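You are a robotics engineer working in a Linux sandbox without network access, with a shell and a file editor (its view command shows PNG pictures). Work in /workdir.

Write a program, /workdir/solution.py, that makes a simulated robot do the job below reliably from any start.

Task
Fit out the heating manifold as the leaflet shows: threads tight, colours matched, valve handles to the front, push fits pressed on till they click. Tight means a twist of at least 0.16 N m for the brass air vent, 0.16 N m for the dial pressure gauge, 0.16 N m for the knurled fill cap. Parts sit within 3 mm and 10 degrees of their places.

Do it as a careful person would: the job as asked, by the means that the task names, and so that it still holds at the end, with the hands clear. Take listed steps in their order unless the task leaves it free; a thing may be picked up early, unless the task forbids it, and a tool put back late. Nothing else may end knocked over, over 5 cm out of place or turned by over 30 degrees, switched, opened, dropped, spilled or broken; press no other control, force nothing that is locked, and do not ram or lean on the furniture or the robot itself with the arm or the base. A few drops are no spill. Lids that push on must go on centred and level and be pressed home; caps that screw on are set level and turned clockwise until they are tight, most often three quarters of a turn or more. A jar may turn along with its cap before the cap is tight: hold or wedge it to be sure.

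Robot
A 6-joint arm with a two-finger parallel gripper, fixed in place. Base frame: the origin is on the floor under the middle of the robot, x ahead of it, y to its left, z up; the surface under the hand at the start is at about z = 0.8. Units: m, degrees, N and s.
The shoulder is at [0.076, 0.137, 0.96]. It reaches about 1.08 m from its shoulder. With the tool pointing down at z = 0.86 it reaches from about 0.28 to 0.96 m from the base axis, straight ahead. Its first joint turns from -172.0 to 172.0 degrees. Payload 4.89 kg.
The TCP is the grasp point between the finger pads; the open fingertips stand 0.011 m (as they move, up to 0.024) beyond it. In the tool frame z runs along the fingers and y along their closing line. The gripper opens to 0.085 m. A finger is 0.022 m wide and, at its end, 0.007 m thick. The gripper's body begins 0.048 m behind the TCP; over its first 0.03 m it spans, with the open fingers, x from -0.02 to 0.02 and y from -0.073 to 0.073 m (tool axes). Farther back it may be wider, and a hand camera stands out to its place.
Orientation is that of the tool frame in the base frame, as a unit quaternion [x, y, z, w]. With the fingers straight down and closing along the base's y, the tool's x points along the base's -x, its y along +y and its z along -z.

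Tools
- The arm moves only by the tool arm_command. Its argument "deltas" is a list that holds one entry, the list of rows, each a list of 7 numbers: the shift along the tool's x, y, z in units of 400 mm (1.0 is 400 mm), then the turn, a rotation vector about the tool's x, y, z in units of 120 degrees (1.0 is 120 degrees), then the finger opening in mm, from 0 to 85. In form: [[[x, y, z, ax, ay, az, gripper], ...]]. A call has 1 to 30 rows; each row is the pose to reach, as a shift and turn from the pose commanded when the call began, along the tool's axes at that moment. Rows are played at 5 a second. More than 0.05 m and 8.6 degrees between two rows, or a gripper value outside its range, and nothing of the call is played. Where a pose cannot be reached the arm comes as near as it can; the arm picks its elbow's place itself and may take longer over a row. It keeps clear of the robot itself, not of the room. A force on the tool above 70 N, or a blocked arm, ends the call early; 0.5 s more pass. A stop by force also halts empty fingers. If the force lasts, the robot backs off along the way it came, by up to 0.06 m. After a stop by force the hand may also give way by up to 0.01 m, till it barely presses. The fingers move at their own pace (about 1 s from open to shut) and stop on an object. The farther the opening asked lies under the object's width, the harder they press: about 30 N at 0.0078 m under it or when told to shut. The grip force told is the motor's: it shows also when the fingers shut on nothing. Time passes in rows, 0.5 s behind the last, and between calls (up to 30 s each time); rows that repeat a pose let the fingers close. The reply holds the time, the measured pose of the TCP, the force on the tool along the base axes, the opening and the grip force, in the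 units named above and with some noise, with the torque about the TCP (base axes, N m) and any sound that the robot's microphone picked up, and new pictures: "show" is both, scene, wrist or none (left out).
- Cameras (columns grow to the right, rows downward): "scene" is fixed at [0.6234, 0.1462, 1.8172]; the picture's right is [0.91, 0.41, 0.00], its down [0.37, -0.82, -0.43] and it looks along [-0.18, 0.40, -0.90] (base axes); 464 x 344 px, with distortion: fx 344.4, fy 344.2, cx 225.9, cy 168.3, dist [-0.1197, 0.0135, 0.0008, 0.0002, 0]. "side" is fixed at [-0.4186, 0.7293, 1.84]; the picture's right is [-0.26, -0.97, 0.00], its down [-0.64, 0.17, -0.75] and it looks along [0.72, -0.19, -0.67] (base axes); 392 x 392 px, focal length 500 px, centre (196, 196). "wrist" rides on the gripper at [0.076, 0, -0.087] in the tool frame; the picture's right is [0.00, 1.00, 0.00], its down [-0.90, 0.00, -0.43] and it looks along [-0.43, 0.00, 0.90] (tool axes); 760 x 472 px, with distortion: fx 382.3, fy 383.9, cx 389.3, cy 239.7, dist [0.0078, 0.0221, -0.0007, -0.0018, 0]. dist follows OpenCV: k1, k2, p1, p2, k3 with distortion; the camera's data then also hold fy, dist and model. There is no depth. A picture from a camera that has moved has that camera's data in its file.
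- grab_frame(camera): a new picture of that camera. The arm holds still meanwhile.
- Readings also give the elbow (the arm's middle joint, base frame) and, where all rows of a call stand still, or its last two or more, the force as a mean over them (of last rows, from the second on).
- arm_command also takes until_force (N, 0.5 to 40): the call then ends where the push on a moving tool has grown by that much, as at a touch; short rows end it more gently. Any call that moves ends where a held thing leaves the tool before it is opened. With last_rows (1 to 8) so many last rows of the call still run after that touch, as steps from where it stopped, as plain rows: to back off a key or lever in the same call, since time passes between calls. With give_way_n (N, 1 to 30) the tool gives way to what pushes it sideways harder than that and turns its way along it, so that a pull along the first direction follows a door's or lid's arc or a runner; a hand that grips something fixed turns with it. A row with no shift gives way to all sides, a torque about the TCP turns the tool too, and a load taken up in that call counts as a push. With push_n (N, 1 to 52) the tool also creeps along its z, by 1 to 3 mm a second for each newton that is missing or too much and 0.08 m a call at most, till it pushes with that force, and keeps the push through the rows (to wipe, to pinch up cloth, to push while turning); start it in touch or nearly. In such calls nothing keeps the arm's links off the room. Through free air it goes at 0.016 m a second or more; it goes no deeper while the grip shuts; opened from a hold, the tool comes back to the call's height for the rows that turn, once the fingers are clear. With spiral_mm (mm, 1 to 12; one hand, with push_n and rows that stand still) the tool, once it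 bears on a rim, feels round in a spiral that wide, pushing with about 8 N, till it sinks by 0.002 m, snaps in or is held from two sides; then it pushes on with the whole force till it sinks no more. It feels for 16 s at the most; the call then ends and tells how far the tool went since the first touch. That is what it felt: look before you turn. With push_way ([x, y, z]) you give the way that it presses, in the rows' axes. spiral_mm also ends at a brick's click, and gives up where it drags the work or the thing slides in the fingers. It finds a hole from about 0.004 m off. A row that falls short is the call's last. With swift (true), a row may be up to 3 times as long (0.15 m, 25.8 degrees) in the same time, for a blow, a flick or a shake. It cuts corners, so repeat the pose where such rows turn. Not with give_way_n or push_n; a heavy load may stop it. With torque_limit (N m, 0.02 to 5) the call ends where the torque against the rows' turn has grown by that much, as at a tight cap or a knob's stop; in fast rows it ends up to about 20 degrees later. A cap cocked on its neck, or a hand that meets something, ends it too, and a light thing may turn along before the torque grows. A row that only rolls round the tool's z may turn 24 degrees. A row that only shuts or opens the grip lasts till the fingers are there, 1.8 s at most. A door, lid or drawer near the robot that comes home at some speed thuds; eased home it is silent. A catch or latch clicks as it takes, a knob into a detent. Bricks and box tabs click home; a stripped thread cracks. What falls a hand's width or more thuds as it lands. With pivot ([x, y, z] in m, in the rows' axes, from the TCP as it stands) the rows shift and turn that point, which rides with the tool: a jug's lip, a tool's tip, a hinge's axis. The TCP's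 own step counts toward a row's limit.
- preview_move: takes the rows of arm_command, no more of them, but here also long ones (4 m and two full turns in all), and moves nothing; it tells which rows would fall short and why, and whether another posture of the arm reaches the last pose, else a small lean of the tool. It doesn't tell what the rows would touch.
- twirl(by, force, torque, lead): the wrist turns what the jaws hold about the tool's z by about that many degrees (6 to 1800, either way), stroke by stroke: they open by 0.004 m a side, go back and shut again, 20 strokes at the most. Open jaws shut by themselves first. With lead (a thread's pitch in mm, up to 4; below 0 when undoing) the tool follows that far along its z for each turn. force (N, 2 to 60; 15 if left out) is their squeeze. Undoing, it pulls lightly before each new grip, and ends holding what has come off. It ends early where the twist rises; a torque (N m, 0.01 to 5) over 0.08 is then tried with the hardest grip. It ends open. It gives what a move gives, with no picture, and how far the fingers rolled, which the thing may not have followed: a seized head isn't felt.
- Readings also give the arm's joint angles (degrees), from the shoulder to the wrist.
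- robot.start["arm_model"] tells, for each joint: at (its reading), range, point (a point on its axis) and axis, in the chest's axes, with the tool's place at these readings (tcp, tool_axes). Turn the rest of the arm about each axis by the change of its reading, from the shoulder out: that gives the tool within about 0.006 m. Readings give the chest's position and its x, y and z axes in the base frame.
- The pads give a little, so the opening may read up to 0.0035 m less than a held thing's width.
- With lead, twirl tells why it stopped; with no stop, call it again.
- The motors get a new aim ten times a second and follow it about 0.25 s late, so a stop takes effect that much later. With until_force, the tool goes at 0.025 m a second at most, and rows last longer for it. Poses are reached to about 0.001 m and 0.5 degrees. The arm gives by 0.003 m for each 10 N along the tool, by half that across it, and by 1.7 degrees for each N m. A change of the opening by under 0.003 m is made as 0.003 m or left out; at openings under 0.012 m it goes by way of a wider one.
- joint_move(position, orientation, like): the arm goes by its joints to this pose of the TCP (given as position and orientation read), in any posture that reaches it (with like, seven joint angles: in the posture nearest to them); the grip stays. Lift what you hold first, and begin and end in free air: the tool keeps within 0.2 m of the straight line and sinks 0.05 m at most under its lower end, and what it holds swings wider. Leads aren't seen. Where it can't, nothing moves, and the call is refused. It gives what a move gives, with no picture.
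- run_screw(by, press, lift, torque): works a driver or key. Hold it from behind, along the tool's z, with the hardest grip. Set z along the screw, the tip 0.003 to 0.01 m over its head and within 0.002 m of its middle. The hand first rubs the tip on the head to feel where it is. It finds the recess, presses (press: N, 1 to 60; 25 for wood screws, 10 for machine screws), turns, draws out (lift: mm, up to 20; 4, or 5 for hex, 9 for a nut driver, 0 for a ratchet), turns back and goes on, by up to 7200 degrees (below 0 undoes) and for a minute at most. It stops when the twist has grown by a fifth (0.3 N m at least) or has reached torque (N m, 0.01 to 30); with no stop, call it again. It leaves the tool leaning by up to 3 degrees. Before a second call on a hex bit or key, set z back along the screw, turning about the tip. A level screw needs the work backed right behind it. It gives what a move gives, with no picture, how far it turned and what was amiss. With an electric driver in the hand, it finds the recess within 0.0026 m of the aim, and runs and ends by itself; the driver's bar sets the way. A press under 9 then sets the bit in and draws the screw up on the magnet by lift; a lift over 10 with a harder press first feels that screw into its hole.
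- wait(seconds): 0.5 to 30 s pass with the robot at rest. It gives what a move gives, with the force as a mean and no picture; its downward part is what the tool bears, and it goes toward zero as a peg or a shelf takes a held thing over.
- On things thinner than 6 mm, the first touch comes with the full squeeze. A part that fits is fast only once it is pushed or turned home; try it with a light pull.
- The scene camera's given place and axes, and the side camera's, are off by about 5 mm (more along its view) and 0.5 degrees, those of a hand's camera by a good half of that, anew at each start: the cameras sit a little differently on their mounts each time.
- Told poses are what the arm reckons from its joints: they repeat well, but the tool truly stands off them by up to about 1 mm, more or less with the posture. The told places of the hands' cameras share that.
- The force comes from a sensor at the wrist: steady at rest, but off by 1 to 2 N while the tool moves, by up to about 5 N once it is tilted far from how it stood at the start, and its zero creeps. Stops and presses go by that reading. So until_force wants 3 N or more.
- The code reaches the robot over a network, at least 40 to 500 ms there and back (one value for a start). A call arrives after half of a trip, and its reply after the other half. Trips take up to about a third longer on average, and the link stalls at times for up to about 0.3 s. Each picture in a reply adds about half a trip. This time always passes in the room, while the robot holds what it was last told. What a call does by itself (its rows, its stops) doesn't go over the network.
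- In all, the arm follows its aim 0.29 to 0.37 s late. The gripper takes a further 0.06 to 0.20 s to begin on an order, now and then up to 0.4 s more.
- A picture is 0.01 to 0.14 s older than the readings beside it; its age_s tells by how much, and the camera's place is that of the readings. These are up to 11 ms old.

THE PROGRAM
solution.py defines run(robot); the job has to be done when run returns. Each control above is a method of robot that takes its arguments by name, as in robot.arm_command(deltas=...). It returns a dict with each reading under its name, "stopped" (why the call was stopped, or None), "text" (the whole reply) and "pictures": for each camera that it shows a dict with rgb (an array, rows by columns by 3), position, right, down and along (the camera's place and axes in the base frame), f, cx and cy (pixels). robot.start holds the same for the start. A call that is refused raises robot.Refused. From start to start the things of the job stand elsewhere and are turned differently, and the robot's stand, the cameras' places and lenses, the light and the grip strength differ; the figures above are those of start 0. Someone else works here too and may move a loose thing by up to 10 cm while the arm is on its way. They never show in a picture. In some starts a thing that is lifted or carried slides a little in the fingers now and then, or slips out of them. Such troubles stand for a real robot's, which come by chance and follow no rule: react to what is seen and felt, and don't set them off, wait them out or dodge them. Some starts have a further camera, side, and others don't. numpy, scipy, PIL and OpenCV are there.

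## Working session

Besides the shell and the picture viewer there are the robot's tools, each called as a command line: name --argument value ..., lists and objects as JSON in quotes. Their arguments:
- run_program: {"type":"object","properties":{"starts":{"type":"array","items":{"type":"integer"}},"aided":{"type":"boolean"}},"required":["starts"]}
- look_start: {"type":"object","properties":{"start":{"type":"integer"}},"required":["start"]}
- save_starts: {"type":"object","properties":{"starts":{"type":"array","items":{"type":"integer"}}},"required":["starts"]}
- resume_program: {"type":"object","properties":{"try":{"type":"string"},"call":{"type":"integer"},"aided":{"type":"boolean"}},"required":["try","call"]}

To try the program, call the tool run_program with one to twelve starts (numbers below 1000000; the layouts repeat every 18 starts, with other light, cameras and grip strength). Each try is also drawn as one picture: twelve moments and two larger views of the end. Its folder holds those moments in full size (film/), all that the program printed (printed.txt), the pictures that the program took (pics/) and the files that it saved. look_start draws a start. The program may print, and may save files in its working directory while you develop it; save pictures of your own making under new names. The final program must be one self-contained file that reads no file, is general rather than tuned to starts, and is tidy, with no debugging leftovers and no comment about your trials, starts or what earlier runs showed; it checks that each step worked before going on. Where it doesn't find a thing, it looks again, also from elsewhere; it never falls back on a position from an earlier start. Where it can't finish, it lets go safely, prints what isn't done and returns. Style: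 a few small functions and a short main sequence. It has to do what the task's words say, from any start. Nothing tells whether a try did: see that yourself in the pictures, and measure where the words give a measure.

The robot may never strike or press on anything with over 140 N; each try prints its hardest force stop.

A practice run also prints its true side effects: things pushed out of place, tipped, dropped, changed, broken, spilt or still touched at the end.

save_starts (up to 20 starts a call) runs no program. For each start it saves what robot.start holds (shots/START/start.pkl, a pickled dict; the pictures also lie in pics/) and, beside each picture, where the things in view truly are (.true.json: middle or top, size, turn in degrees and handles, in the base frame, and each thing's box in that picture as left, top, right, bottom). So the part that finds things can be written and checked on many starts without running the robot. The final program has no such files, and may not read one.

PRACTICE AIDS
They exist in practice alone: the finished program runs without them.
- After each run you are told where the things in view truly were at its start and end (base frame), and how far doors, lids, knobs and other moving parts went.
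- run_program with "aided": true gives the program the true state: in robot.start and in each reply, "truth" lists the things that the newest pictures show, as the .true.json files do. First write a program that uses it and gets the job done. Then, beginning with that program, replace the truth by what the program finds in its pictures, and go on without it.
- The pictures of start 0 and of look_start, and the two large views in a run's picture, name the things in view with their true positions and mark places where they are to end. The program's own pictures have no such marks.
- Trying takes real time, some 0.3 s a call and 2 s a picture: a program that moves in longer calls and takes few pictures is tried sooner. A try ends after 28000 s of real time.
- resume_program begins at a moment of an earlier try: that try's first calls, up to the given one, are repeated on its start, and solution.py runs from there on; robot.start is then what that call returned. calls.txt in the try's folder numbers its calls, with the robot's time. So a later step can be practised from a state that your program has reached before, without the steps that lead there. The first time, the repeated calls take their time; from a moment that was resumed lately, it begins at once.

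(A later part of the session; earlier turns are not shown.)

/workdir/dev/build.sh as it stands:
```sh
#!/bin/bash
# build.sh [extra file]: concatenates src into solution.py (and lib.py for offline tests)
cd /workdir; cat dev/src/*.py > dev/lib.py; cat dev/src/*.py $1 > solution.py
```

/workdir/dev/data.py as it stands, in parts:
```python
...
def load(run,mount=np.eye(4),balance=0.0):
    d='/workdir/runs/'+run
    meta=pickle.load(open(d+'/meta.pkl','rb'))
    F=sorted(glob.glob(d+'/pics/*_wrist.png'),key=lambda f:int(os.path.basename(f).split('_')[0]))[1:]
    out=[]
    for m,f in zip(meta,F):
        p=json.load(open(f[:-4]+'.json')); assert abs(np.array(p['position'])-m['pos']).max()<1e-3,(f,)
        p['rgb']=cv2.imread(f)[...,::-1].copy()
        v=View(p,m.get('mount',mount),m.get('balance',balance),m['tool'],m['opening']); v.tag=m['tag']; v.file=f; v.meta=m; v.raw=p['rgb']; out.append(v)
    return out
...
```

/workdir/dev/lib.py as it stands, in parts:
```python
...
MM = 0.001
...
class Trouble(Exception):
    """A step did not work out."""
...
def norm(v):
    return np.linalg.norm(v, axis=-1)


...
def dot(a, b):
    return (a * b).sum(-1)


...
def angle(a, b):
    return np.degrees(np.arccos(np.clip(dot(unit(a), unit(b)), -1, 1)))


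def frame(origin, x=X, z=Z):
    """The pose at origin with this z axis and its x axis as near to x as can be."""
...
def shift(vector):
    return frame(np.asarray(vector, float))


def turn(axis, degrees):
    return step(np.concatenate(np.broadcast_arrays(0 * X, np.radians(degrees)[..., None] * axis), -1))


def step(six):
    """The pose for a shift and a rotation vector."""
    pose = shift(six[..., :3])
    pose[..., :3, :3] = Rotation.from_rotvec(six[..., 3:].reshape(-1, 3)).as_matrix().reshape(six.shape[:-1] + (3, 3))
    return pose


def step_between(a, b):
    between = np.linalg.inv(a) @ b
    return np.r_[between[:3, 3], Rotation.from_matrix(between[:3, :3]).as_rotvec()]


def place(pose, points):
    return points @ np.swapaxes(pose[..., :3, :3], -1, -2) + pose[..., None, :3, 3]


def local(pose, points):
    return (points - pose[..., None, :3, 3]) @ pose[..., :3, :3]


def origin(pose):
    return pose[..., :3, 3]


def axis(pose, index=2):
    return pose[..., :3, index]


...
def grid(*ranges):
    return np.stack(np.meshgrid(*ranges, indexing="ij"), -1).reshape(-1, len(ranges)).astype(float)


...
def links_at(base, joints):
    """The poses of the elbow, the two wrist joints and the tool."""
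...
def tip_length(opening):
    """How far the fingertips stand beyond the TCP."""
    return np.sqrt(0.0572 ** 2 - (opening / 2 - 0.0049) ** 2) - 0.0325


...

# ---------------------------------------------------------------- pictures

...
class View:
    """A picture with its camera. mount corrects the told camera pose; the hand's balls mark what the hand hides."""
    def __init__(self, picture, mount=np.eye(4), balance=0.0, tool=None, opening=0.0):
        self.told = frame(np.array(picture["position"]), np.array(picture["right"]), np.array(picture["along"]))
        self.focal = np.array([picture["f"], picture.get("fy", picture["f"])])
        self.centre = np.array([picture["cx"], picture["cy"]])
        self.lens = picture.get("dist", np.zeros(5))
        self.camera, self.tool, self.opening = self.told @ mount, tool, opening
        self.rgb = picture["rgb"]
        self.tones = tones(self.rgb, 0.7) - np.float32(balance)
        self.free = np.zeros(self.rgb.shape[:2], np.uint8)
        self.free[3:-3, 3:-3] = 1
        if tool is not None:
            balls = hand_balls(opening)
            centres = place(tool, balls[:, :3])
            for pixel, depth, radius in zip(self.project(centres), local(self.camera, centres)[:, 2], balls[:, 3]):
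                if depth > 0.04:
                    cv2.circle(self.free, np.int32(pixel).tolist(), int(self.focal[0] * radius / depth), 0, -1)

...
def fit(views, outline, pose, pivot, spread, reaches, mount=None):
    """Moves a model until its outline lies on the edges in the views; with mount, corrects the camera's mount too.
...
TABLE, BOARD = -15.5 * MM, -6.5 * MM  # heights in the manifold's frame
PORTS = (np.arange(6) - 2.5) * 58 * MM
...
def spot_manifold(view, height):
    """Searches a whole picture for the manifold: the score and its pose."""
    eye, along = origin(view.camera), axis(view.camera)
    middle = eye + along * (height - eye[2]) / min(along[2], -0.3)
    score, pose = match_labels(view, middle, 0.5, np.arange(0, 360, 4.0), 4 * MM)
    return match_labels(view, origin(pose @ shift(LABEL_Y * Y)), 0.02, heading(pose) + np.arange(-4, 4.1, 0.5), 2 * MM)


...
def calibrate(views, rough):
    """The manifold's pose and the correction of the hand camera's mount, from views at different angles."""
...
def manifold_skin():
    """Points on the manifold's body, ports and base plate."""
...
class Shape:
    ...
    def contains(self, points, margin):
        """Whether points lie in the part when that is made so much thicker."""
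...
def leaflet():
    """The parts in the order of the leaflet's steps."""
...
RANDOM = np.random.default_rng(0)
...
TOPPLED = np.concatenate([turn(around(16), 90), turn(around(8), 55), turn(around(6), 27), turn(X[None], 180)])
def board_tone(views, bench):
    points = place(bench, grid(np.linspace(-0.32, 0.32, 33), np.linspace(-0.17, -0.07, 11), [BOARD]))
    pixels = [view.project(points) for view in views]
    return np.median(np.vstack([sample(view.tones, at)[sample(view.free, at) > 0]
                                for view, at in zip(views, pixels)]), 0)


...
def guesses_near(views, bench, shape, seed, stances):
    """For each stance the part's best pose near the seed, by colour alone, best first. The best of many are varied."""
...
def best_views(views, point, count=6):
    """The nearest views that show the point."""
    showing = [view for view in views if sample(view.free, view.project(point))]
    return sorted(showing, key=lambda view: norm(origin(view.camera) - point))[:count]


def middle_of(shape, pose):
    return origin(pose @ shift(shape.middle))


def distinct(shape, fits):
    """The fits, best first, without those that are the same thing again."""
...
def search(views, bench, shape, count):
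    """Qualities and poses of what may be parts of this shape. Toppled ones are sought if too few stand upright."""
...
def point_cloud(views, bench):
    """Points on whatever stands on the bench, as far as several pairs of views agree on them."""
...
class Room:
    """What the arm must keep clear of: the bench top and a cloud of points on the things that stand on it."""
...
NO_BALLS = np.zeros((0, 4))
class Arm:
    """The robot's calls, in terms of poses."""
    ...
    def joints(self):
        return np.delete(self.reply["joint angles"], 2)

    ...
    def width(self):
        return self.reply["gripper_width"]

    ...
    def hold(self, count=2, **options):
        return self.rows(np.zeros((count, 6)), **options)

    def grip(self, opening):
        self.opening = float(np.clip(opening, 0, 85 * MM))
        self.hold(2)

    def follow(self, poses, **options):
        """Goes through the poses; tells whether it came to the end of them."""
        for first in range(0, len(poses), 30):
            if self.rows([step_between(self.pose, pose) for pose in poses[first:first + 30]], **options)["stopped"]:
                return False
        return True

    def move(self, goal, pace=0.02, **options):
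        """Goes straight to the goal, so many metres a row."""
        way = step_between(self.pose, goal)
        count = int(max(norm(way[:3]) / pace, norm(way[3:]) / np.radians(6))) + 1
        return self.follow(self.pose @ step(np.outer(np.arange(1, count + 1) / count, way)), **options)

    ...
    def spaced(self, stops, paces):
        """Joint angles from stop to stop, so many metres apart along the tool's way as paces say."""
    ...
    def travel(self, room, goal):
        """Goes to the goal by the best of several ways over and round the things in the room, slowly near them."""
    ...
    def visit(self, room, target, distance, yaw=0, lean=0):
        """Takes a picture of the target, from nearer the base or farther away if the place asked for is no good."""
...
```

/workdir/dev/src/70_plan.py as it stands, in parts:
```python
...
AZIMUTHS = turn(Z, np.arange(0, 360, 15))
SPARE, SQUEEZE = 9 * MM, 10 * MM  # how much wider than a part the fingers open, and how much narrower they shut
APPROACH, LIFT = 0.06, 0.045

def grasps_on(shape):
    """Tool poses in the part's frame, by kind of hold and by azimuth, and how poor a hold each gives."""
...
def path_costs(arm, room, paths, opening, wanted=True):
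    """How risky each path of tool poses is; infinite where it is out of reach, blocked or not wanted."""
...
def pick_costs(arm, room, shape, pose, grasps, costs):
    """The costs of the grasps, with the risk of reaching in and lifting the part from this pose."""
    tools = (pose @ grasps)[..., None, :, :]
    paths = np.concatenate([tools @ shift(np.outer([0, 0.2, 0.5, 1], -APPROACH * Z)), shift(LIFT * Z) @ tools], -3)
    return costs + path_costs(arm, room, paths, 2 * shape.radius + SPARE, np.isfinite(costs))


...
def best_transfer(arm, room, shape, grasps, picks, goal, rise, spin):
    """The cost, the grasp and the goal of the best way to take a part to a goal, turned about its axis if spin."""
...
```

```bash
cd /workdir/dev; cat > src/80_job.py <<'E'


# ---------------------------------------------------------------- the job

TABLE_HEIGHT = 0.8
CALIBRATION_ANGLES = [(0, 0), (0, -25), (55, 0), (110, 10), (0, 20), (-55, 0), (-110, 10)]  # yaw, lean
SURVEY_STOPS = np.array([-0.38, -0.29, -0.17, -0.07, 0.06, 0.15, 0.27, 0.37])  # uneven, as the ports repeat evenly
TWIST = 0.22  # N m; 0.16 counts as tight
PITCH = 1.3  # mm


class Bench:
    """What is known of the workplace: the manifold's pose, the parts, and points on everything else."""

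    def __init__(self, pose):
        self.pose, self.parts, self.clutter, self.touched, self.doubted = pose, leaflet(), np.zeros((0, 3)), [], []

    def at(self, x, y, z=0.0):
        return origin(self.pose @ shift([x, y, z]))

    def port(self, part, height):
        """The part's pose over its port with its foot at this height and its handle to the front."""
        return self.pose @ shift([PORTS[part.port], 0, height]) @ turn(Z, -90)

    def room(self, without=None):
        skins = [place(part.pose, part.shape.skin) for part in self.parts if part.pose is not None and part is not without]
        return Room(self.pose, np.vstack([self.clutter, *self.touched, place(self.pose, manifold_skin()), *skins]))


def find_manifold(arm):
    """Spots the manifold, swinging the arm aside for new pictures if need be, and calibrates the hand camera on it."""
    first = arm.joints
    for swing in (0, 30, -30, 60, -60):
        if swing:
            arm.follow(links_at(arm.base, arm.spaced([arm.joints, first + [swing, 0, 0, 0, 0, 0]], [0.03]))[3])
            arm.hold(show="both")
        score, rough = max((spot_manifold(View(picture), TABLE_HEIGHT - TABLE)
                            for picture in arm.reply["pictures"].values()), key=lambda found: found[0])
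        if score > 0.6:
            bench = Bench(rough)
            views = [view for yaw, lean in CALIBRATION_ANGLES
                     for view in arm.visit(bench.room(), bench.at(0, -0.02, 0.03), 0.33, yaw, lean)]
            bench.pose, arm.mount = calibrate(views, rough)
            arm.balance = board_tone(views, bench.pose)
            return bench
    raise Trouble("the manifold was not found")


def survey(arm, bench):
    """Looks over the whole bench, from a little elsewhere each time, for the loose parts and for all else."""
    arm.grip(0)
    room, stops = bench.room(), SURVEY_STOPS + RANDOM.uniform(-0.02, 0.02)
    views = [view for x in stops for view in arm.visit(room, bench.at(x, -0.1), 0.46, 0, 14)]
    views += [view for x in stops[::-1] for view in arm.visit(room, bench.at(x, 0.03, 0.06), 0.47, 0, -14)]
    loose = [part for part in bench.parts if not part.in_port]
    for shape in dict.fromkeys(part.shape for part in loose):
        alike = [part for part in loose if part.shape is shape]
        fits = [(quality - 0.3 * sum(norm(middle_of(shape, pose) - spot) < 0.01 for spot in bench.doubted), pose)
                for quality, pose in search(views, bench.pose, shape, len(alike))]
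        poses = [pose for quality, pose in distinct(shape, fits) if quality > shape.sure - 0.2]
        for part in alike:
            part.pose = poses.pop(0) if poses else None
    points = point_cloud(views, bench.pose)
    at = local(bench.pose, points)
    points = points[(abs(at[:, 0]) > 0.175) | (abs(at[:, 1]) > 0.035)]
    for part in bench.parts:
        if part.pose is not None:
            points = points[~part.shape.contains(local(part.pose, points), 0.008)]
    bench.clutter = points


def straightened(shape, pose):
    """The pose, set quite upright if it nearly is."""
    top = pose @ shift(shape.hold[1] * Z)
    return frame(origin(top), axis(top, 0)) @ shift(-shape.hold[1] * Z) if angle(axis(pose), Z) < 4 else pose


def inspect(arm, bench, part):
    """Measures a loose part from near by. Returns the views."""
    if part.pose is None:
        raise Trouble("it was not found")
    shape, middle = part.shape, middle_of(part.shape, part.pose)
    arm.grip(85 * MM)
    views = []
    for yaw in (-50, 50, 0, -110, 110):
        views += best_views(arm.visit(bench.room(), middle, 0.2, yaw), middle)
        if len(views) < 2:
            continue
        stances = np.array([shift(-origin(part.pose)) @ part.pose] * 3)
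        quality, pose = settle(views, shape, [part.pose, *guesses_near(views, bench.pose, shape, middle, stances)[1]])
        if quality < shape.sure + 0.1:
            quality, pose = settle(views, shape, [pose, *guesses_near(views, bench.pose, shape, middle, TOPPLED)[1]])
        if quality > shape.sure:
            part.pose = straightened(shape, settle(views, shape, [pose])[1])
            return views
        if quality < shape.sure - 0.2:
            break
    bench.doubted.append(middle)
    part.pose = None
    raise Trouble("it is not where it was seen")


def free_spot(arm, bench, part):
    """A place on the board's front strip, away from all things and within easy reach."""
    spots = place(bench.pose, grid(np.arange(-0.28, 0.29, 0.01), np.arange(-0.135, -0.105, 0.01), [BOARD]))
    gaps = bench.room(part).fine.query(spots + 0.02 * Z)[0]
    return spots[np.argmax(np.minimum(gaps, 0.075) - 0.1 * abs(norm(spots - arm.base) - 0.55))]


def plan(arm, bench, part):
    """How to take the part and where to: over its port, or else to a free spot from where that can be done.

    Returns the grasp, the goal and whether the goal is the port.
    """
    shape, room = part.shape, bench.room(part)
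    grasps, costs = grasps_on(shape)

    def to_port(picks):
        return best_transfer(arm, room, shape, grasps, picks, bench.port(part, part.ready),
                             part.entry - part.ready + HOVER, shape.handle is None)

    picks = pick_costs(arm, room, shape, part.pose, grasps, costs)
    cost, grasp, goal = to_port(picks)
    options = [(cost, grasp, goal, True)]
    if cost > 9:
        spot, lying = free_spot(arm, bench, part), shift(-middle_of(shape, part.pose)) @ part.pose
        stances = [(turn(Z, yaw) @ lying, False) for yaw in range(0, 360, 45)]
        for stance, spin in stances + [(np.eye(4), True)] * (shape.profile[:3, 1].max() > 0.01):
            rest = shift(spot - place(stance, shape.skin)[:, 2].min() * Z) @ stance
            first, grasp, goal = best_transfer(arm, room, shape, grasps, picks, rest, HOVER, spin)
            if np.isfinite(first):
                second = to_port(pick_costs(arm, room, shape, goal, grasps, costs))[0]
                options.append((first + min(second, 30) / 2 + 1, grasp, goal, False))
    cost, *choice = min(options, key=lambda option: option[0])
    if not np.isfinite(cost):
        raise Trouble("there is no way to take it")
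    return choice


def pick(arm, bench, part, views, grasp):
    """Takes the part after a last look at it. Returns its pose in the tool's frame."""
    shape, width = part.shape, 2 * part.shape.radius
    arm.travel(bench.room(), part.pose @ grasp @ shift(-APPROACH * Z))
    view = arm.look()
    quality, pose = settle([view], shape, [part.pose])
    if quality < shape.sure - 0.25 or norm(middle_of(shape, pose) - middle_of(shape, part.pose)) > 0.004:
        raise Trouble("it has moved")
    part.pose = straightened(shape, settle(views + [view], shape, [part.pose], (2, 2))[1])
    tool = part.pose @ grasp
    arm.grip(width + SPARE)
    arm.move(tool @ shift(-0.035 * Z))
    arm.move(tool, 0.004, until_force=4)
    if norm(origin(arm.pose) - origin(tool)) > 0.003:
        tips = grid([-0.008, 0, 0.008], np.array([-1, 1]) * (arm.width / 2 + 0.004), [tip_length(arm.width) + MM])
        bench.touched.append(place(arm.pose, tips))
        arm.move(tool @ shift(-APPROACH * Z))
        raise Trouble("the fingers met something on their way in")
    arm.grip(width - SQUEEZE)
    held = np.linalg.inv(grasp @ step(step_between(tool, arm.pose) * [1, 0, 1, 0, 1, 0]))
    if abs(arm.width + 1.5 * MM - width) > 0.004:
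        arm.grip(width + SPARE)
        arm.move(tool @ shift(-APPROACH * Z))
        raise Trouble("the fingers did not get hold of it")
    part.pose = None
    arm.load = np.c_[place(held, np.outer(np.linspace(0.2, 0.85, 4), shape.length * Z)), np.full(4, shape.radius)]
    arm.move(shift(LIFT * Z) @ tool, 0.008)
    return held


def check_hold(arm, part, held):
    """Looks at the part in the hand, where it may have slid. Returns its pose in the tool's frame."""
    shape, view = part.shape, arm.look()
    if arm.width < 2 * shape.radius - 0.006:
        raise Trouble("it slipped out of the fingers")
    pose = arm.pose @ held
    gripped = origin(pose) + axis(pose) * np.clip(dot(origin(arm.pose) + 0.015 * axis(arm.pose) - origin(pose), axis(pose)), *shape.hold)
    pivot, fits = frame(gripped, np.cross(axis(arm.pose, 1), axis(pose)), axis(pose)), []
    spread = [0.001, 0.0005, 0.002, 0.01, 0.04, 0 if shape.handle is None else 0.1]
    for slide in np.arange(0, 0.013, 0.002):
        fitted, _, support = fit([view], shape.outline, shift(-slide * Z) @ pose, pivot, spread, [5, 3, 2, 2])
        fits.append((support - 5 * slide, fitted))
    return np.linalg.inv(arm.pose) @ max(fits, key=lambda result: result[0])[1]


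def let_go(arm, part, held):
    part.pose, arm.load = arm.pose @ held, NO_BALLS
    arm.grip(2 * part.shape.radius + SPARE)
    arm.move(shift(HOVER * Z) @ arm.pose, 0.01)


def lay_down(arm, bench, part, held, goal):
    arm.travel(bench.room(), shift(HOVER * Z) @ goal @ np.linalg.inv(held))
    held = check_hold(arm, part, held)
    arm.move(shift(-0.004 * Z) @ goal @ np.linalg.inv(held), 0.002, until_force=3)
    let_go(arm, part, held)


def set_in(arm, bench, part, held, goal):
    """Lowers the part into its port, and feels for the way in if it stays on the rim."""
    def tool_at(height):
        return shift((height - part.ready) * Z) @ goal @ np.linalg.inv(held)

    def entered():
        return local(bench.pose, origin(arm.pose @ held)[None])[0, 2] < (part.entry + part.ready) / 2

    arm.travel(bench.room(), tool_at(part.entry + HOVER))
    for _ in range(3):
        held = check_hold(arm, part, held)
        arm.move(tool_at(part.entry + 0.006))
        arm.move(tool_at(part.ready - 0.004), 0.002, until_force=5)
        if not entered():
            arm.hold(push_n=8, spiral_mm=4, push_way=(-Z @ arm.pose[:3, :3]).tolist())
        if entered() or "snap" in arm.heard:
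            part.in_port = True
            return let_go(arm, part, held)
        arm.move(tool_at(part.entry + HOVER), 0.01)
    raise Trouble("it does not go into its port")


def screw_tight(arm, bench, part):
    """Turns the part from above until the twist has risen."""
    shape, room = part.shape, bench.room(part)
    top = bench.port(part, part.ready + max(shape.hold[0] + 0.005, shape.hold[1] - 0.016))
    tools = top @ AZIMUTHS @ frame(tip_length(2 * shape.radius) * Z, X, -Z)
    strokes = tools[:, None] @ turn(Z, np.arange(0, 121, 30))
    costs = path_costs(arm, room, strokes, 2 * shape.radius + 0.014)
    tool = tools[np.argmin(costs)]
    arm.grip(2 * shape.radius + SPARE)
    arm.travel(bench.room(), shift(HOVER * Z) @ tool)
    arm.move(tool, 0.004, until_force=4)
    rolled = 0
    for _ in range(4):
        reply = arm.note(arm.robot.twirl(by=720, force=15, torque=TWIST, lead=PITCH))
        rolled += reply["fingers rolled"]
        if reply["stopped"]:
            break
    arm.opening = arm.width
    arm.move(shift(HOVER * Z) @ arm.pose, 0.01)
    if not reply["stopped"] or rolled < 270:
        raise Trouble("its thread did not run home")


def press_home(arm, bench, part):
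    """Presses on the part's top with shut fingers."""
    top = bench.port(part, part.ready + part.shape.length)
    tools = top @ AZIMUTHS @ frame(0 * X, X, -Z) @ turn(X, np.array([[0], [-8], [8]])) @ shift(-tip_length(0) * Z)
    costs = path_costs(arm, bench.room(part), shift(np.outer([0, 0.02], Z)) @ tools[..., None, :, :], 0)
    costs += np.array([[0], [1], [1]]) + angle(axis(tools, 0), axis(arm.pose, 0)) / 200
    tool = tools[np.unravel_index(np.argmin(costs), costs.shape)]
    arm.travel(bench.room(), shift(0.02 * Z) @ tool)
    arm.grip(0)
    for force in (28, 38):
        arm.move(shift(-0.03 * Z) @ tool, 0.003, until_force=force)
        arm.move(shift(0.02 * Z) @ tool, 0.01)
        if "snap" in arm.heard:
            return
    raise Trouble("it did not click")


def verify(arm, bench, part):
    """Looks at the fitted part, and measures the manifold anew as it shifts a little in its cradle."""
    shape = part.shape
    part.pose = bench.port(part, part.seat)
    arm.grip(85 * MM)
    views = [view for yaw in (35, -35) for view in arm.visit(bench.room(), middle_of(shape, part.pose), 0.24, yaw, -15)]
    bench.pose = fit(views, manifold_outline, bench.pose, bench.pose, [MM, MM, 0.2 * MM, 0, 0, 0.003], [3, 2, 2])[0]
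    quality, pose = settle(views, shape, [bench.port(part, part.seat), bench.port(part, part.ready)], (6, 4, 3, 2, 2))
    error = step_between(bench.port(part, part.seat), pose)
    print("   verify", part.name, round(quality, 2), np.round(error * np.repeat([1e3, 57.3], 3), 1))
    part.done = True


def install(arm, bench, part):
    while not part.in_port:
        views = inspect(arm, bench, part)
        grasp, goal, to_port = plan(arm, bench, part)
        held = pick(arm, bench, part, views, grasp)
        arm.heard = ""
        (set_in if to_port else lay_down)(arm, bench, part, held, goal)
    (screw_tight if part.threaded else press_home)(arm, bench, part)
    verify(arm, bench, part)


def run(robot):
    arm = Arm(robot)
    bench = find_manifold(arm)
    survey(arm, bench)
    for part in bench.parts:
        for _ in range(3):
            try:
                install(arm, bench, part)
                break
            except Trouble as trouble:
                print(f"{part.name}: {trouble}")
                if len(arm.load) and arm.width > 0.012 and arm.reply["grasp_force"] > 5 and arm.width > 2 * part.shape.radius - 0.006:
                    print("still holding")
                    return
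                arm.load = NO_BALLS
                if part.in_port:
                    break
                survey(arm, bench)
    print("not done:", [part.name for part in bench.parts if not part.done])
E
sed -i 's/^APPROACH, LIFT = 0.06, 0.045/APPROACH, LIFT, HOVER = 0.06, 0.045, 0.03/' src/70_plan.py
cat > dbg.py <<'E'


# ======== development logging (not part of the solution)
import pickle, time as _time, traceback
np.set_printoptions(precision=1, suppress=True, linewidth=200)
META, STACK, LOG, G = [], [], open('log.txt', 'w'), {}
_print = print
def log(*a):
    _print('%6.1f' % (G['arm'].reply['time'] if 'arm' in G else 0), *a, file=LOG, flush=True)
def print(*a):
    log('PRINT', *a); _print(*a, flush=True)
def brief(r):
    return {k: r[k] for k in ('stopped', 'heard', 'force', 'gripper_width', 'grasp_force', 'fingers rolled', 'strokes', 'the tool went since the first touch') if r.get(k) is not None}
_init, _look, _note, _rows = Arm.__init__, Arm.look, Arm.note, Arm.rows
def init(self, robot):
    _init(self, robot); G['arm'] = self; G['n'] = 0; G['cpu'] = _time.process_time()
def look(self):
    v = _look(self)
    META.append(dict(tag=STACK[-1] if STACK else '', part=G.get('part'), tool=v.tool, opening=v.opening, truth=self.reply.get('truth'), time=self.reply['time'], mount=self.mount, balance=self.balance, call=G['n'],
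                     bench=G['bench'].pose if 'bench' in G else None, pos=np.array(self.reply['pictures']['wrist']['position'])))
    pickle.dump(META, open('meta.pkl', 'wb'))
    return v
def rows(self, steps, **o):
    G['opt'] = o
    return _rows(self, steps, **o)
def note(self, reply):
    G['n'] += 1; r = _note(self, reply); o = G.pop('opt', {'twirl': 1})
    if (o and 'show' not in o) or r['stopped'] or r.get('heard'):
        log('    #%d' % G['n'], o, 'tcp', local(G['bench'].pose, origin(self.pose)[None])[0] * 1e3 if 'bench' in G else '', 'roll %.0f' % self.joints[-1], brief(r))
    return r
Arm.__init__, Arm.look, Arm.note, Arm.rows = init, look, note, rows
def show(part, pose):
    if pose is None: return 'None'
    b = G['bench'].pose; m = middle_of(part.shape, pose)
    s = 'mid %s axis %s' % (local(b, m[None])[0] * 1e3, np.round(axis(pose) @ b[:3, :3], 2).tolist())
    c = origin(pose @ shift(part.shape.middle + (0.006 * X if part.shape.handle is not None else 0)))
    T = [t for t in (G['arm'].reply.get('truth') or (META[-1]['truth'] if META else None) or []) if 'size' in t and abs(t['size'][2] - part.shape.length) < 0.0015]
    if T:
        t = min(T, key=lambda t: norm(c - t['centre'])); s += ' | off truth %s tilt %.0f/%s yaw %s' % ((c - t['centre']) @ b[:3, :3] * 1e3, angle(axis(pose), Z), t['tilt'], t['yaw'])
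    return s
def wrap(name):
    f = globals()[name]
    def g(*a, **k):
        part = next((x for x in a if isinstance(x, Part)), None)
        for x in a:
            if isinstance(x, Bench): G['bench'] = x
        if part: G['part'] = part.name
        STACK.append(name); log('#%d' % G['n'], name, part.name if part else '', 'cpu %.0f' % (_time.process_time() - G['cpu']))
        try: r = f(*a, **k)
        finally: STACK.pop()
        arm = G['arm']
        if name == 'survey':
            pickle.dump((G['bench'].pose, G['bench'].clutter, [(p.name, p.pose) for p in G['bench'].parts]), open('survey%d.pkl' % G['n'], 'wb'))
            for p in G['bench'].parts:
                if not p.in_port: log('     ', p.name, show(p, p.pose))
        if name == 'inspect': log('     ', show(part, part.pose))
        if name == 'plan':
            g_, goal, port = r[0], r[1], r[2]
            log('      lean %.0f tip at %s to_port %s tool axis at goal %s' % (angle(axis(g_), -Z), origin(g_ @ shift(0.024 * Z)) * 1e3, port, np.round(axis(goal @ g_) @ G['bench'].pose[:3, :3], 2).tolist()))
        if name == 'pick': log('      width %.1f grip %.0f' % (arm.width * 1e3, arm.reply['grasp_force']))
        if name == 'check_hold':
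            log('      change', step_between(a[2], r) * np.repeat([1e3, 57.3], 3), 'width %.1f' % (arm.width * 1e3)); log('      before', show(part, arm.pose @ a[2])); log('      after ', show(part, arm.pose @ r))
        return r
    globals()[name] = g
for _n in 'find_manifold survey inspect plan pick check_hold let_go lay_down set_in screw_tight press_home verify'.split(): wrap(_n)
_settle = settle
def settle(views, shape, guesses, *a):
    r = _settle(views, shape, guesses, *a)
    if STACK and STACK[-1] != 'survey': log('      settle', len(views), len(guesses), '%.2f' % r[0])
    return r
_run = run
def run(robot):
    try: _run(robot)
    except Exception: print(traceback.format_exc()[-900:])
E
./build.sh dev/dbg.py; cd ..; python -c "import solution"; rm -f log.txt
```

```text
(no output)
```

```bash
cd /workdir; wc -l dev/src/*.py dev/dbg.py; cat dev/build.sh; cat dev/src/00_head.py dev/src/10_arm.py dev/src/20_view.py
```

```text
  104 dev/src/00_head.py
   60 dev/src/10_arm.py
  122 dev/src/20_view.py
   88 dev/src/30_manifold.py
  118 dev/src/40_parts.py
  119 dev/src/45_find.py
   62 dev/src/50_cloud.py
  128 dev/src/60_motion.py
   62 dev/src/70_plan.py
  302 dev/src/80_job.py
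   74 dev/dbg.py
 1239 total
#!/bin/bash
# build.sh [extra file]: concatenates src into solution.py (and lib.py for offline tests)
cd /workdir; cat dev/src/*.py > dev/lib.py; cat dev/src/*.py $1 > solution.py
"""Fit out a heating manifold: screw in vent, gauge and fill cap, then press on valves, tails and caps.

Poses are 4 x 4 matrices in the base frame, often stacked. The manifold's frame lies on its base plate, x along the
ports and y away from the labels. A part's frame lies in the middle of its foot, z along its axis.
"""
from dataclasses import dataclass
from functools import cached_property

import cv2
import numpy as np
from scipy.optimize import least_squares
from scipy.spatial import cKDTree
from scipy.spatial.transform import Rotation

MM = 0.001
X, Y, Z = np.eye(3)


class Trouble(Exception):
    """A step did not work out."""


# ---------------------------------------------------------------- geometry

def norm(v):
    return np.linalg.norm(v, axis=-1)


def unit(v):
    return v / np.maximum(norm(v), 1e-12)[..., None]


def dot(a, b):
    return (a * b).sum(-1)


def wrapped(degrees):
    return (degrees + 180) % 360 - 180


def angle(a, b):
    return np.degrees(np.arccos(np.clip(dot(unit(a), unit(b)), -1, 1)))


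def frame(origin, x=X, z=Z):
    """The pose at origin with this z axis and its x axis as near to x as can be."""
    origin, x, z = np.broadcast_arrays(origin, x, unit(z))
    y = unit(np.cross(z, x))
    pose = np.zeros(origin.shape[:-1] + (4, 4))
    pose[..., :3, :] = np.stack([np.cross(y, z), y, z, origin], -1)
    pose[..., 3, 3] = 1
    return pose


def shift(vector):
    return frame(np.asarray(vector, float))


def turn(axis, degrees):
    return step(np.concatenate(np.broadcast_arrays(0 * X, np.radians(degrees)[..., None] * axis), -1))


def step(six):
    """The pose for a shift and a rotation vector."""
    pose = shift(six[..., :3])
    pose[..., :3, :3] = Rotation.from_rotvec(six[..., 3:].reshape(-1, 3)).as_matrix().reshape(six.shape[:-1] + (3, 3))
    return pose


def step_between(a, b):
    between = np.linalg.inv(a) @ b
    return np.r_[between[:3, 3], Rotation.from_matrix(between[:3, :3]).as_rotvec()]


def place(pose, points):
    return points @ np.swapaxes(pose[..., :3, :3], -1, -2) + pose[..., None, :3, 3]


def local(pose, points):
    return (points - pose[..., None, :3, 3]) @ pose[..., :3, :3]


def origin(pose):
    return pose[..., :3, 3]


def axis(pose, index=2):
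    return pose[..., :3, index]


def heading(pose):
    return np.degrees(np.arctan2(pose[..., 1, 0], pose[..., 0, 0]))


def grid(*ranges):
    return np.stack(np.meshgrid(*ranges, indexing="ij"), -1).reshape(-1, len(ranges)).astype(float)


def around(count):
    """Unit vectors all round the z axis."""
    return axis(turn(Z, np.arange(count) * 360 / count), 0)


DOWN = frame(0 * X, Y * -1, -Z)  # fingers down, camera on the front side


# ---------------------------------------------------------------- the arm's shape

UPPER_ARM, FOREARM, SIDE_STEP, WRIST, HAND = 0.425, 0.392, 0.134, 0.100, 0.242
JOINT_LIMITS = np.array([[-165, -90, 14, -60, 22, -168], [165, 105, 150, 250, 158, 168]])


def joints_for(base, tool):
    """The joint angles for tool poses, elbow up; NaN where a pose is out of comfortable reach."""
    wrist = origin(tool) - HAND * axis(tool) - base
    with np.errstate(invalid="ignore"):
        pan = np.arctan2(wrist[..., 1], wrist[..., 0]) - np.arcsin(SIDE_STEP / norm(wrist[..., :2]))
        ahead = np.stack([np.cos(pan), np.sin(pan), 0 * pan], -1)
        side = np.cross(Z, ahead)
        link = unit(np.cross(axis(tool), side))
        out, up = dot(wrist - WRIST * link, ahead), (wrist - WRIST * link)[..., 2]
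        elbow = np.arccos((out ** 2 + up ** 2 - UPPER_ARM ** 2 - FOREARM ** 2) / (2 * UPPER_ARM * FOREARM))
        lift = np.arctan2(out, up) - np.arctan2(FOREARM * np.sin(elbow), UPPER_ARM + FOREARM * np.cos(elbow))
        pitch = lift + elbow + np.arctan2(link[..., 2], dot(link, ahead))
        swing = np.arccos(np.clip(dot(axis(tool), side), -1, 1))
        roll = np.arctan2(dot(link, axis(tool, 1)), -dot(link, axis(tool, 0)))
    joints = np.degrees(np.stack([pan, lift, elbow, pitch, swing, roll], -1))
    within = ((joints >= JOINT_LIMITS[0]) & (joints <= JOINT_LIMITS[1])).all(-1)
    return np.where(within[..., None], joints, np.nan)


def links_at(base, joints):
    """The poses of the elbow, the two wrist joints and the tool."""
    pan, lift, elbow, pitch, swing, roll = np.moveaxis(joints, -1, 0)
    at_elbow = shift(base) @ turn(Z, pan) @ turn(Y, lift) @ shift(UPPER_ARM * Z) @ turn(Y, elbow)
    at_pitch = at_elbow @ shift(FOREARM * Z) @ turn(Y, -pitch)
    at_swing = at_pitch @ shift(WRIST * X + SIDE_STEP * Y) @ turn(X, 90 - swing)
    return at_elbow, at_pitch, at_swing, at_swing @ turn(Y, 180) @ shift(HAND * Z) @ turn(Z, roll)


def tip_length(opening):
    """How far the fingertips stand beyond the TCP."""
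    return np.sqrt(0.0572 ** 2 - (opening / 2 - 0.0049) ** 2) - 0.0325


def hand_balls(opening):
    """Balls (x, y, z, radius) in the tool frame that fill fingers, gripper and camera."""
    finger = [(x, 3.7, -z, 4.2) for x in (-7.5, 0, 7.5) for z in (3.7, 10, 17, 24, 31)]
    finger += [(x, y, -z, 7.5) for x in (-7, 7) for y, z in ((8, 34), (16, 43), (26, 51), (8, 47))]
    finger = np.array(finger) * MM + [0, opening / 2, tip_length(opening), 0]
    knuckle = np.array([(x, y + k * opening / MM, z, 13) for x in (-7, 7)
                        for y, k, z in ((30, 0.36, -45), (42, 0.22, -60), (45, 0.12, -78), (12, 0.3, -55))]) * MM
    body = [(0, 0, z, 41) for z in (-100, -125, -150, -180, -210)]
    camera = [(50, 0, -125, 22), (80, 0, -108, 30)]
    half = np.vstack([finger, knuckle])
    return np.vstack([half, half * [1, -1, 1, 1], np.array(body + camera) * MM])


def arm_balls(base, joints, balls):
    """The centres and radii of the given balls on the tool and of balls along wrist and forearm."""
    at_elbow, at_pitch, at_swing, tool = links_at(base, joints)
    centres = [place(tool, balls[:, :3]), place(at_elbow, np.outer([0.1, 0.17, 0.24, 0.31], Z)),
               place(at_pitch, np.outer([-0.02, 0.04, 0.09, 0.134], Y)), place(at_swing, np.outer([-0.05, 0], X))]
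    return np.concatenate(centres, -2), np.r_[balls[:, 3], np.full(10, 0.058)]


# ---------------------------------------------------------------- pictures

CONTRAST = np.float32([1, 2, 1.5])  # how much a step in each of the three tones counts
MOUNT_SPREAD = np.repeat([3 * MM, 0.006], 3)
MATERIALS = {  # how common each is, and the mean and spread of its tones, counted from those of the kit board
    "board": (3, (0, 0, 0), (0.25, 0.04, 0.07)), "table": (3, (0.15, -0.08, -0.18), (0.2, 0.022, 0.03)),
    "brass": (1, (-0.6, 0.14, 0.68), (0.35, 0.06, 0.2)), "copper": (1, (-0.77, 0.48, 0.4), (0.25, 0.12, 0.2)),
    "steel": (1, (-0.35, -0.08, -0.2), (0.3, 0.07, 0.11)), "grey": (1, (-0.45, -0.15, -0.27), (0.4, 0.055, 0.075)),
    "white": (1, (0.32, -0.135, -0.225), (0.28, 0.028, 0.035)), "black": (1, (-1.25, -0.08, -0.19), (0.4, 0.09, 0.11)),
    "red": (1, (-0.88, 0.8, -0.02), (0.25, 0.17, 0.08)), "blue": (1, (-0.69, -0.4, -0.71), (0.25, 0.13, 0.13)),
    "yellow": (1, (-0.59, 0.085, 1.15), (0.25, 0.04, 0.25)), "any": (3, (-0.5, 0.05, 0), (0.8, 0.3, 0.5))}


class View:
    """A picture with its camera. mount corrects the told camera pose; the hand's balls mark what the hand hides."""

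    def __init__(self, picture, mount=np.eye(4), balance=0.0, tool=None, opening=0.0):
        self.told = frame(np.array(picture["position"]), np.array(picture["right"]), np.array(picture["along"]))
        self.focal = np.array([picture["f"], picture.get("fy", picture["f"])])
        self.centre = np.array([picture["cx"], picture["cy"]])
        self.lens = picture.get("dist", np.zeros(5))
        self.camera, self.tool, self.opening = self.told @ mount, tool, opening
        self.rgb = picture["rgb"]
        self.tones = tones(self.rgb, 0.7) - np.float32(balance)
        self.free = np.zeros(self.rgb.shape[:2], np.uint8)
        self.free[3:-3, 3:-3] = 1
        if tool is not None:
            balls = hand_balls(opening)
            centres = place(tool, balls[:, :3])
            for pixel, depth, radius in zip(self.project(centres), local(self.camera, centres)[:, 2], balls[:, 3]):
                if depth > 0.04:
                    cv2.circle(self.free, np.int32(pixel).tolist(), int(self.focal[0] * radius / depth), 0, -1)

    @cached_property
    def likeness(self):
        """For each material and pixel: by how much the pixel's tones speak for that material, as a logarithm."""
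        shares, means, spreads = map(np.float32, zip(*MATERIALS.values()))
        odds = np.stack([np.exp(-0.5 * ((self.tones - mean) / spread) ** 2 @ np.ones(3, np.float32)) / spread.prod()
                         for mean, spread in zip(means, spreads)]) + 1e-4
        odds[-1] = np.tensordot(shares / shares.sum(), odds, 1)
        return np.float16(np.log(odds / odds[-1]).clip(-2, 3))

    def evidence(self, pixels, materials):
        """The likeness at the pixels to the materials with these numbers, and whether the pixels show the room."""
        column, row = np.moveaxis(np.int32(pixels + 0.5).clip(0, np.subtract(self.free.shape[::-1], 1)), -1, 0)
        return np.float32(self.likeness[materials, row, column]), self.free[row, column]

    def project(self, points):
        return self.pixels((points - origin(self.camera)) @ self.camera[:3, :3])

    def pixels(self, seen):
        """Where points in the camera's frame show in the picture."""
        x, y = np.moveaxis(np.clip(seen[..., :2] / np.maximum(seen[..., 2:], 1e-6), -1.5, 1.5), -1, 0)
        k1, k2, p1, p2, k3 = self.lens
        r = x * x + y * y
        gain = 1 + r * (k1 + r * (k2 + r * k3)) + 2 * p1 * y + 2 * p2 * x
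        return np.stack([x * gain + p2 * r, y * gain + p1 * r], -1) * self.focal + self.centre


def sample(image, pixels):
    """The image's values at pixel positions of any shape; zero outside."""
    flat = np.float32(pixels).reshape(-1, 2)
    rows = np.pad(flat, ((0, 1024 - len(flat) % 1024), (0, 0))).reshape(-1, 1024, 2)
    values = cv2.remap(image, rows, None, cv2.INTER_LINEAR)
    return values.reshape(-1, *image.shape[2:])[:len(flat)].reshape(pixels.shape[:-1] + image.shape[2:])


def tones(rgb, blur):
    """Brightness, redness and warmth on a logarithmic scale, so that shade changes only the first."""
    r, g, b = np.moveaxis(np.log(cv2.GaussianBlur(np.float32(rgb), (0, 0), blur) + 8), -1, 0)
    return np.stack([(r + g + b) / 3, r - g, g - b], -1)


def edges_near(view, points, tangents, reach):
    """For points of an outline: the edge pixels next to them, the outline's normals there and the edges' strength."""
    pixels = view.project(points)
    along = unit(view.project(points + tangents * 1e-4) - pixels)
    across, offsets = along[:, ::-1] * [1, -1], np.arange(-reach - 0.8, reach + 0.81, 0.2)
    line = pixels[:, None] + across[:, None] * offsets[:, None]
    profile = sum(sample(view.tones, line + k * along[:, None]) for k in (-1, 0, 1)) / 3
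    strength, offsets = norm((profile[:, 8:] - profile[:, :-8]) * CONTRAST), offsets[4:-4]
    peaks = (strength >= np.roll(strength, 1, 1)) & (strength >= np.roll(strength, -1, 1))
    peaks[:, [0, -1]] = False
    best = np.argmax(peaks * np.sqrt(strength) * np.exp(-(offsets / reach) ** 2), 1)
    edges = pixels + across * offsets[best, None]
    askew = norm((sample(view.tones, edges + 0.8 * along) - sample(view.tones, edges - 0.8 * along)) * CONTRAST)
    return edges, across, ((peaks * strength)[np.arange(len(best)), best] - 1.5 * askew) * sample(view.free, pixels)


def fit(views, outline, pose, pivot, spread, reaches, mount=None):
    """Moves a model until its outline lies on the edges in the views; with mount, corrects the camera's mount too.

    spread says how far the model may shift along and turn about the axes of pivot (m, radians). Returns the pose,
    the mount and the share of the outline that lies on edges.
    """
    start, held = np.eye(4) if mount is None else mount, np.linalg.inv(pivot) @ pose
    spread = np.r_[spread, np.zeros(6) if mount is None else MOUNT_SPREAD] + 1e-9
    change, nudges = np.zeros(12), np.vstack([np.zeros(12), 1e-5 * np.eye(12)])
    for reach in reaches:
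        trials = change + nudges
        poses, remounts = pivot @ step(trials[:, :6]) @ held, step(-change[6:]) @ step(trials[:, 6:])
        slopes, misses, weights, shown = [], [], [], 0
        for view in views:
            if mount is not None:
                view.camera = view.told @ start @ step(change[6:])
            points, tangents = outline(local(poses[0], origin(view.camera)[None])[0])
            shown += sample(view.free, view.project(place(poses[0], points))).sum()
            edge, across, strength = edges_near(view, place(poses[0], points), tangents @ poses[0, :3, :3].T, reach)
            miss = dot(view.pixels(local(view.camera @ remounts, place(poses, points))) - edge, across)
            slopes.append((miss[1:] - miss[0]).T / 1e-5 * spread)
            misses.append(miss[0])
            weights.append(np.clip((strength - 0.01) / 0.08, 0, 1))
        slopes, misses, weights = map(np.concatenate, (slopes, misses, weights))
        move = np.zeros(12)
        for _ in range(4):
            trust = weights / (1 + ((misses + slopes @ move) / max(0.5, reach / 4)) ** 2) ** 2 / max(1, reach / 2) ** 2
            move = -np.linalg.solve(slopes.T * trust @ slopes + np.eye(12), slopes.T * trust @ misses + change / spread)
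        change = change + move * spread
    support = (weights * (abs(misses + slopes @ move) < 0.8)).sum() / max(shown, 20)
    return pivot @ step(change[:6]) @ held, start @ step(change[6:]), support
```

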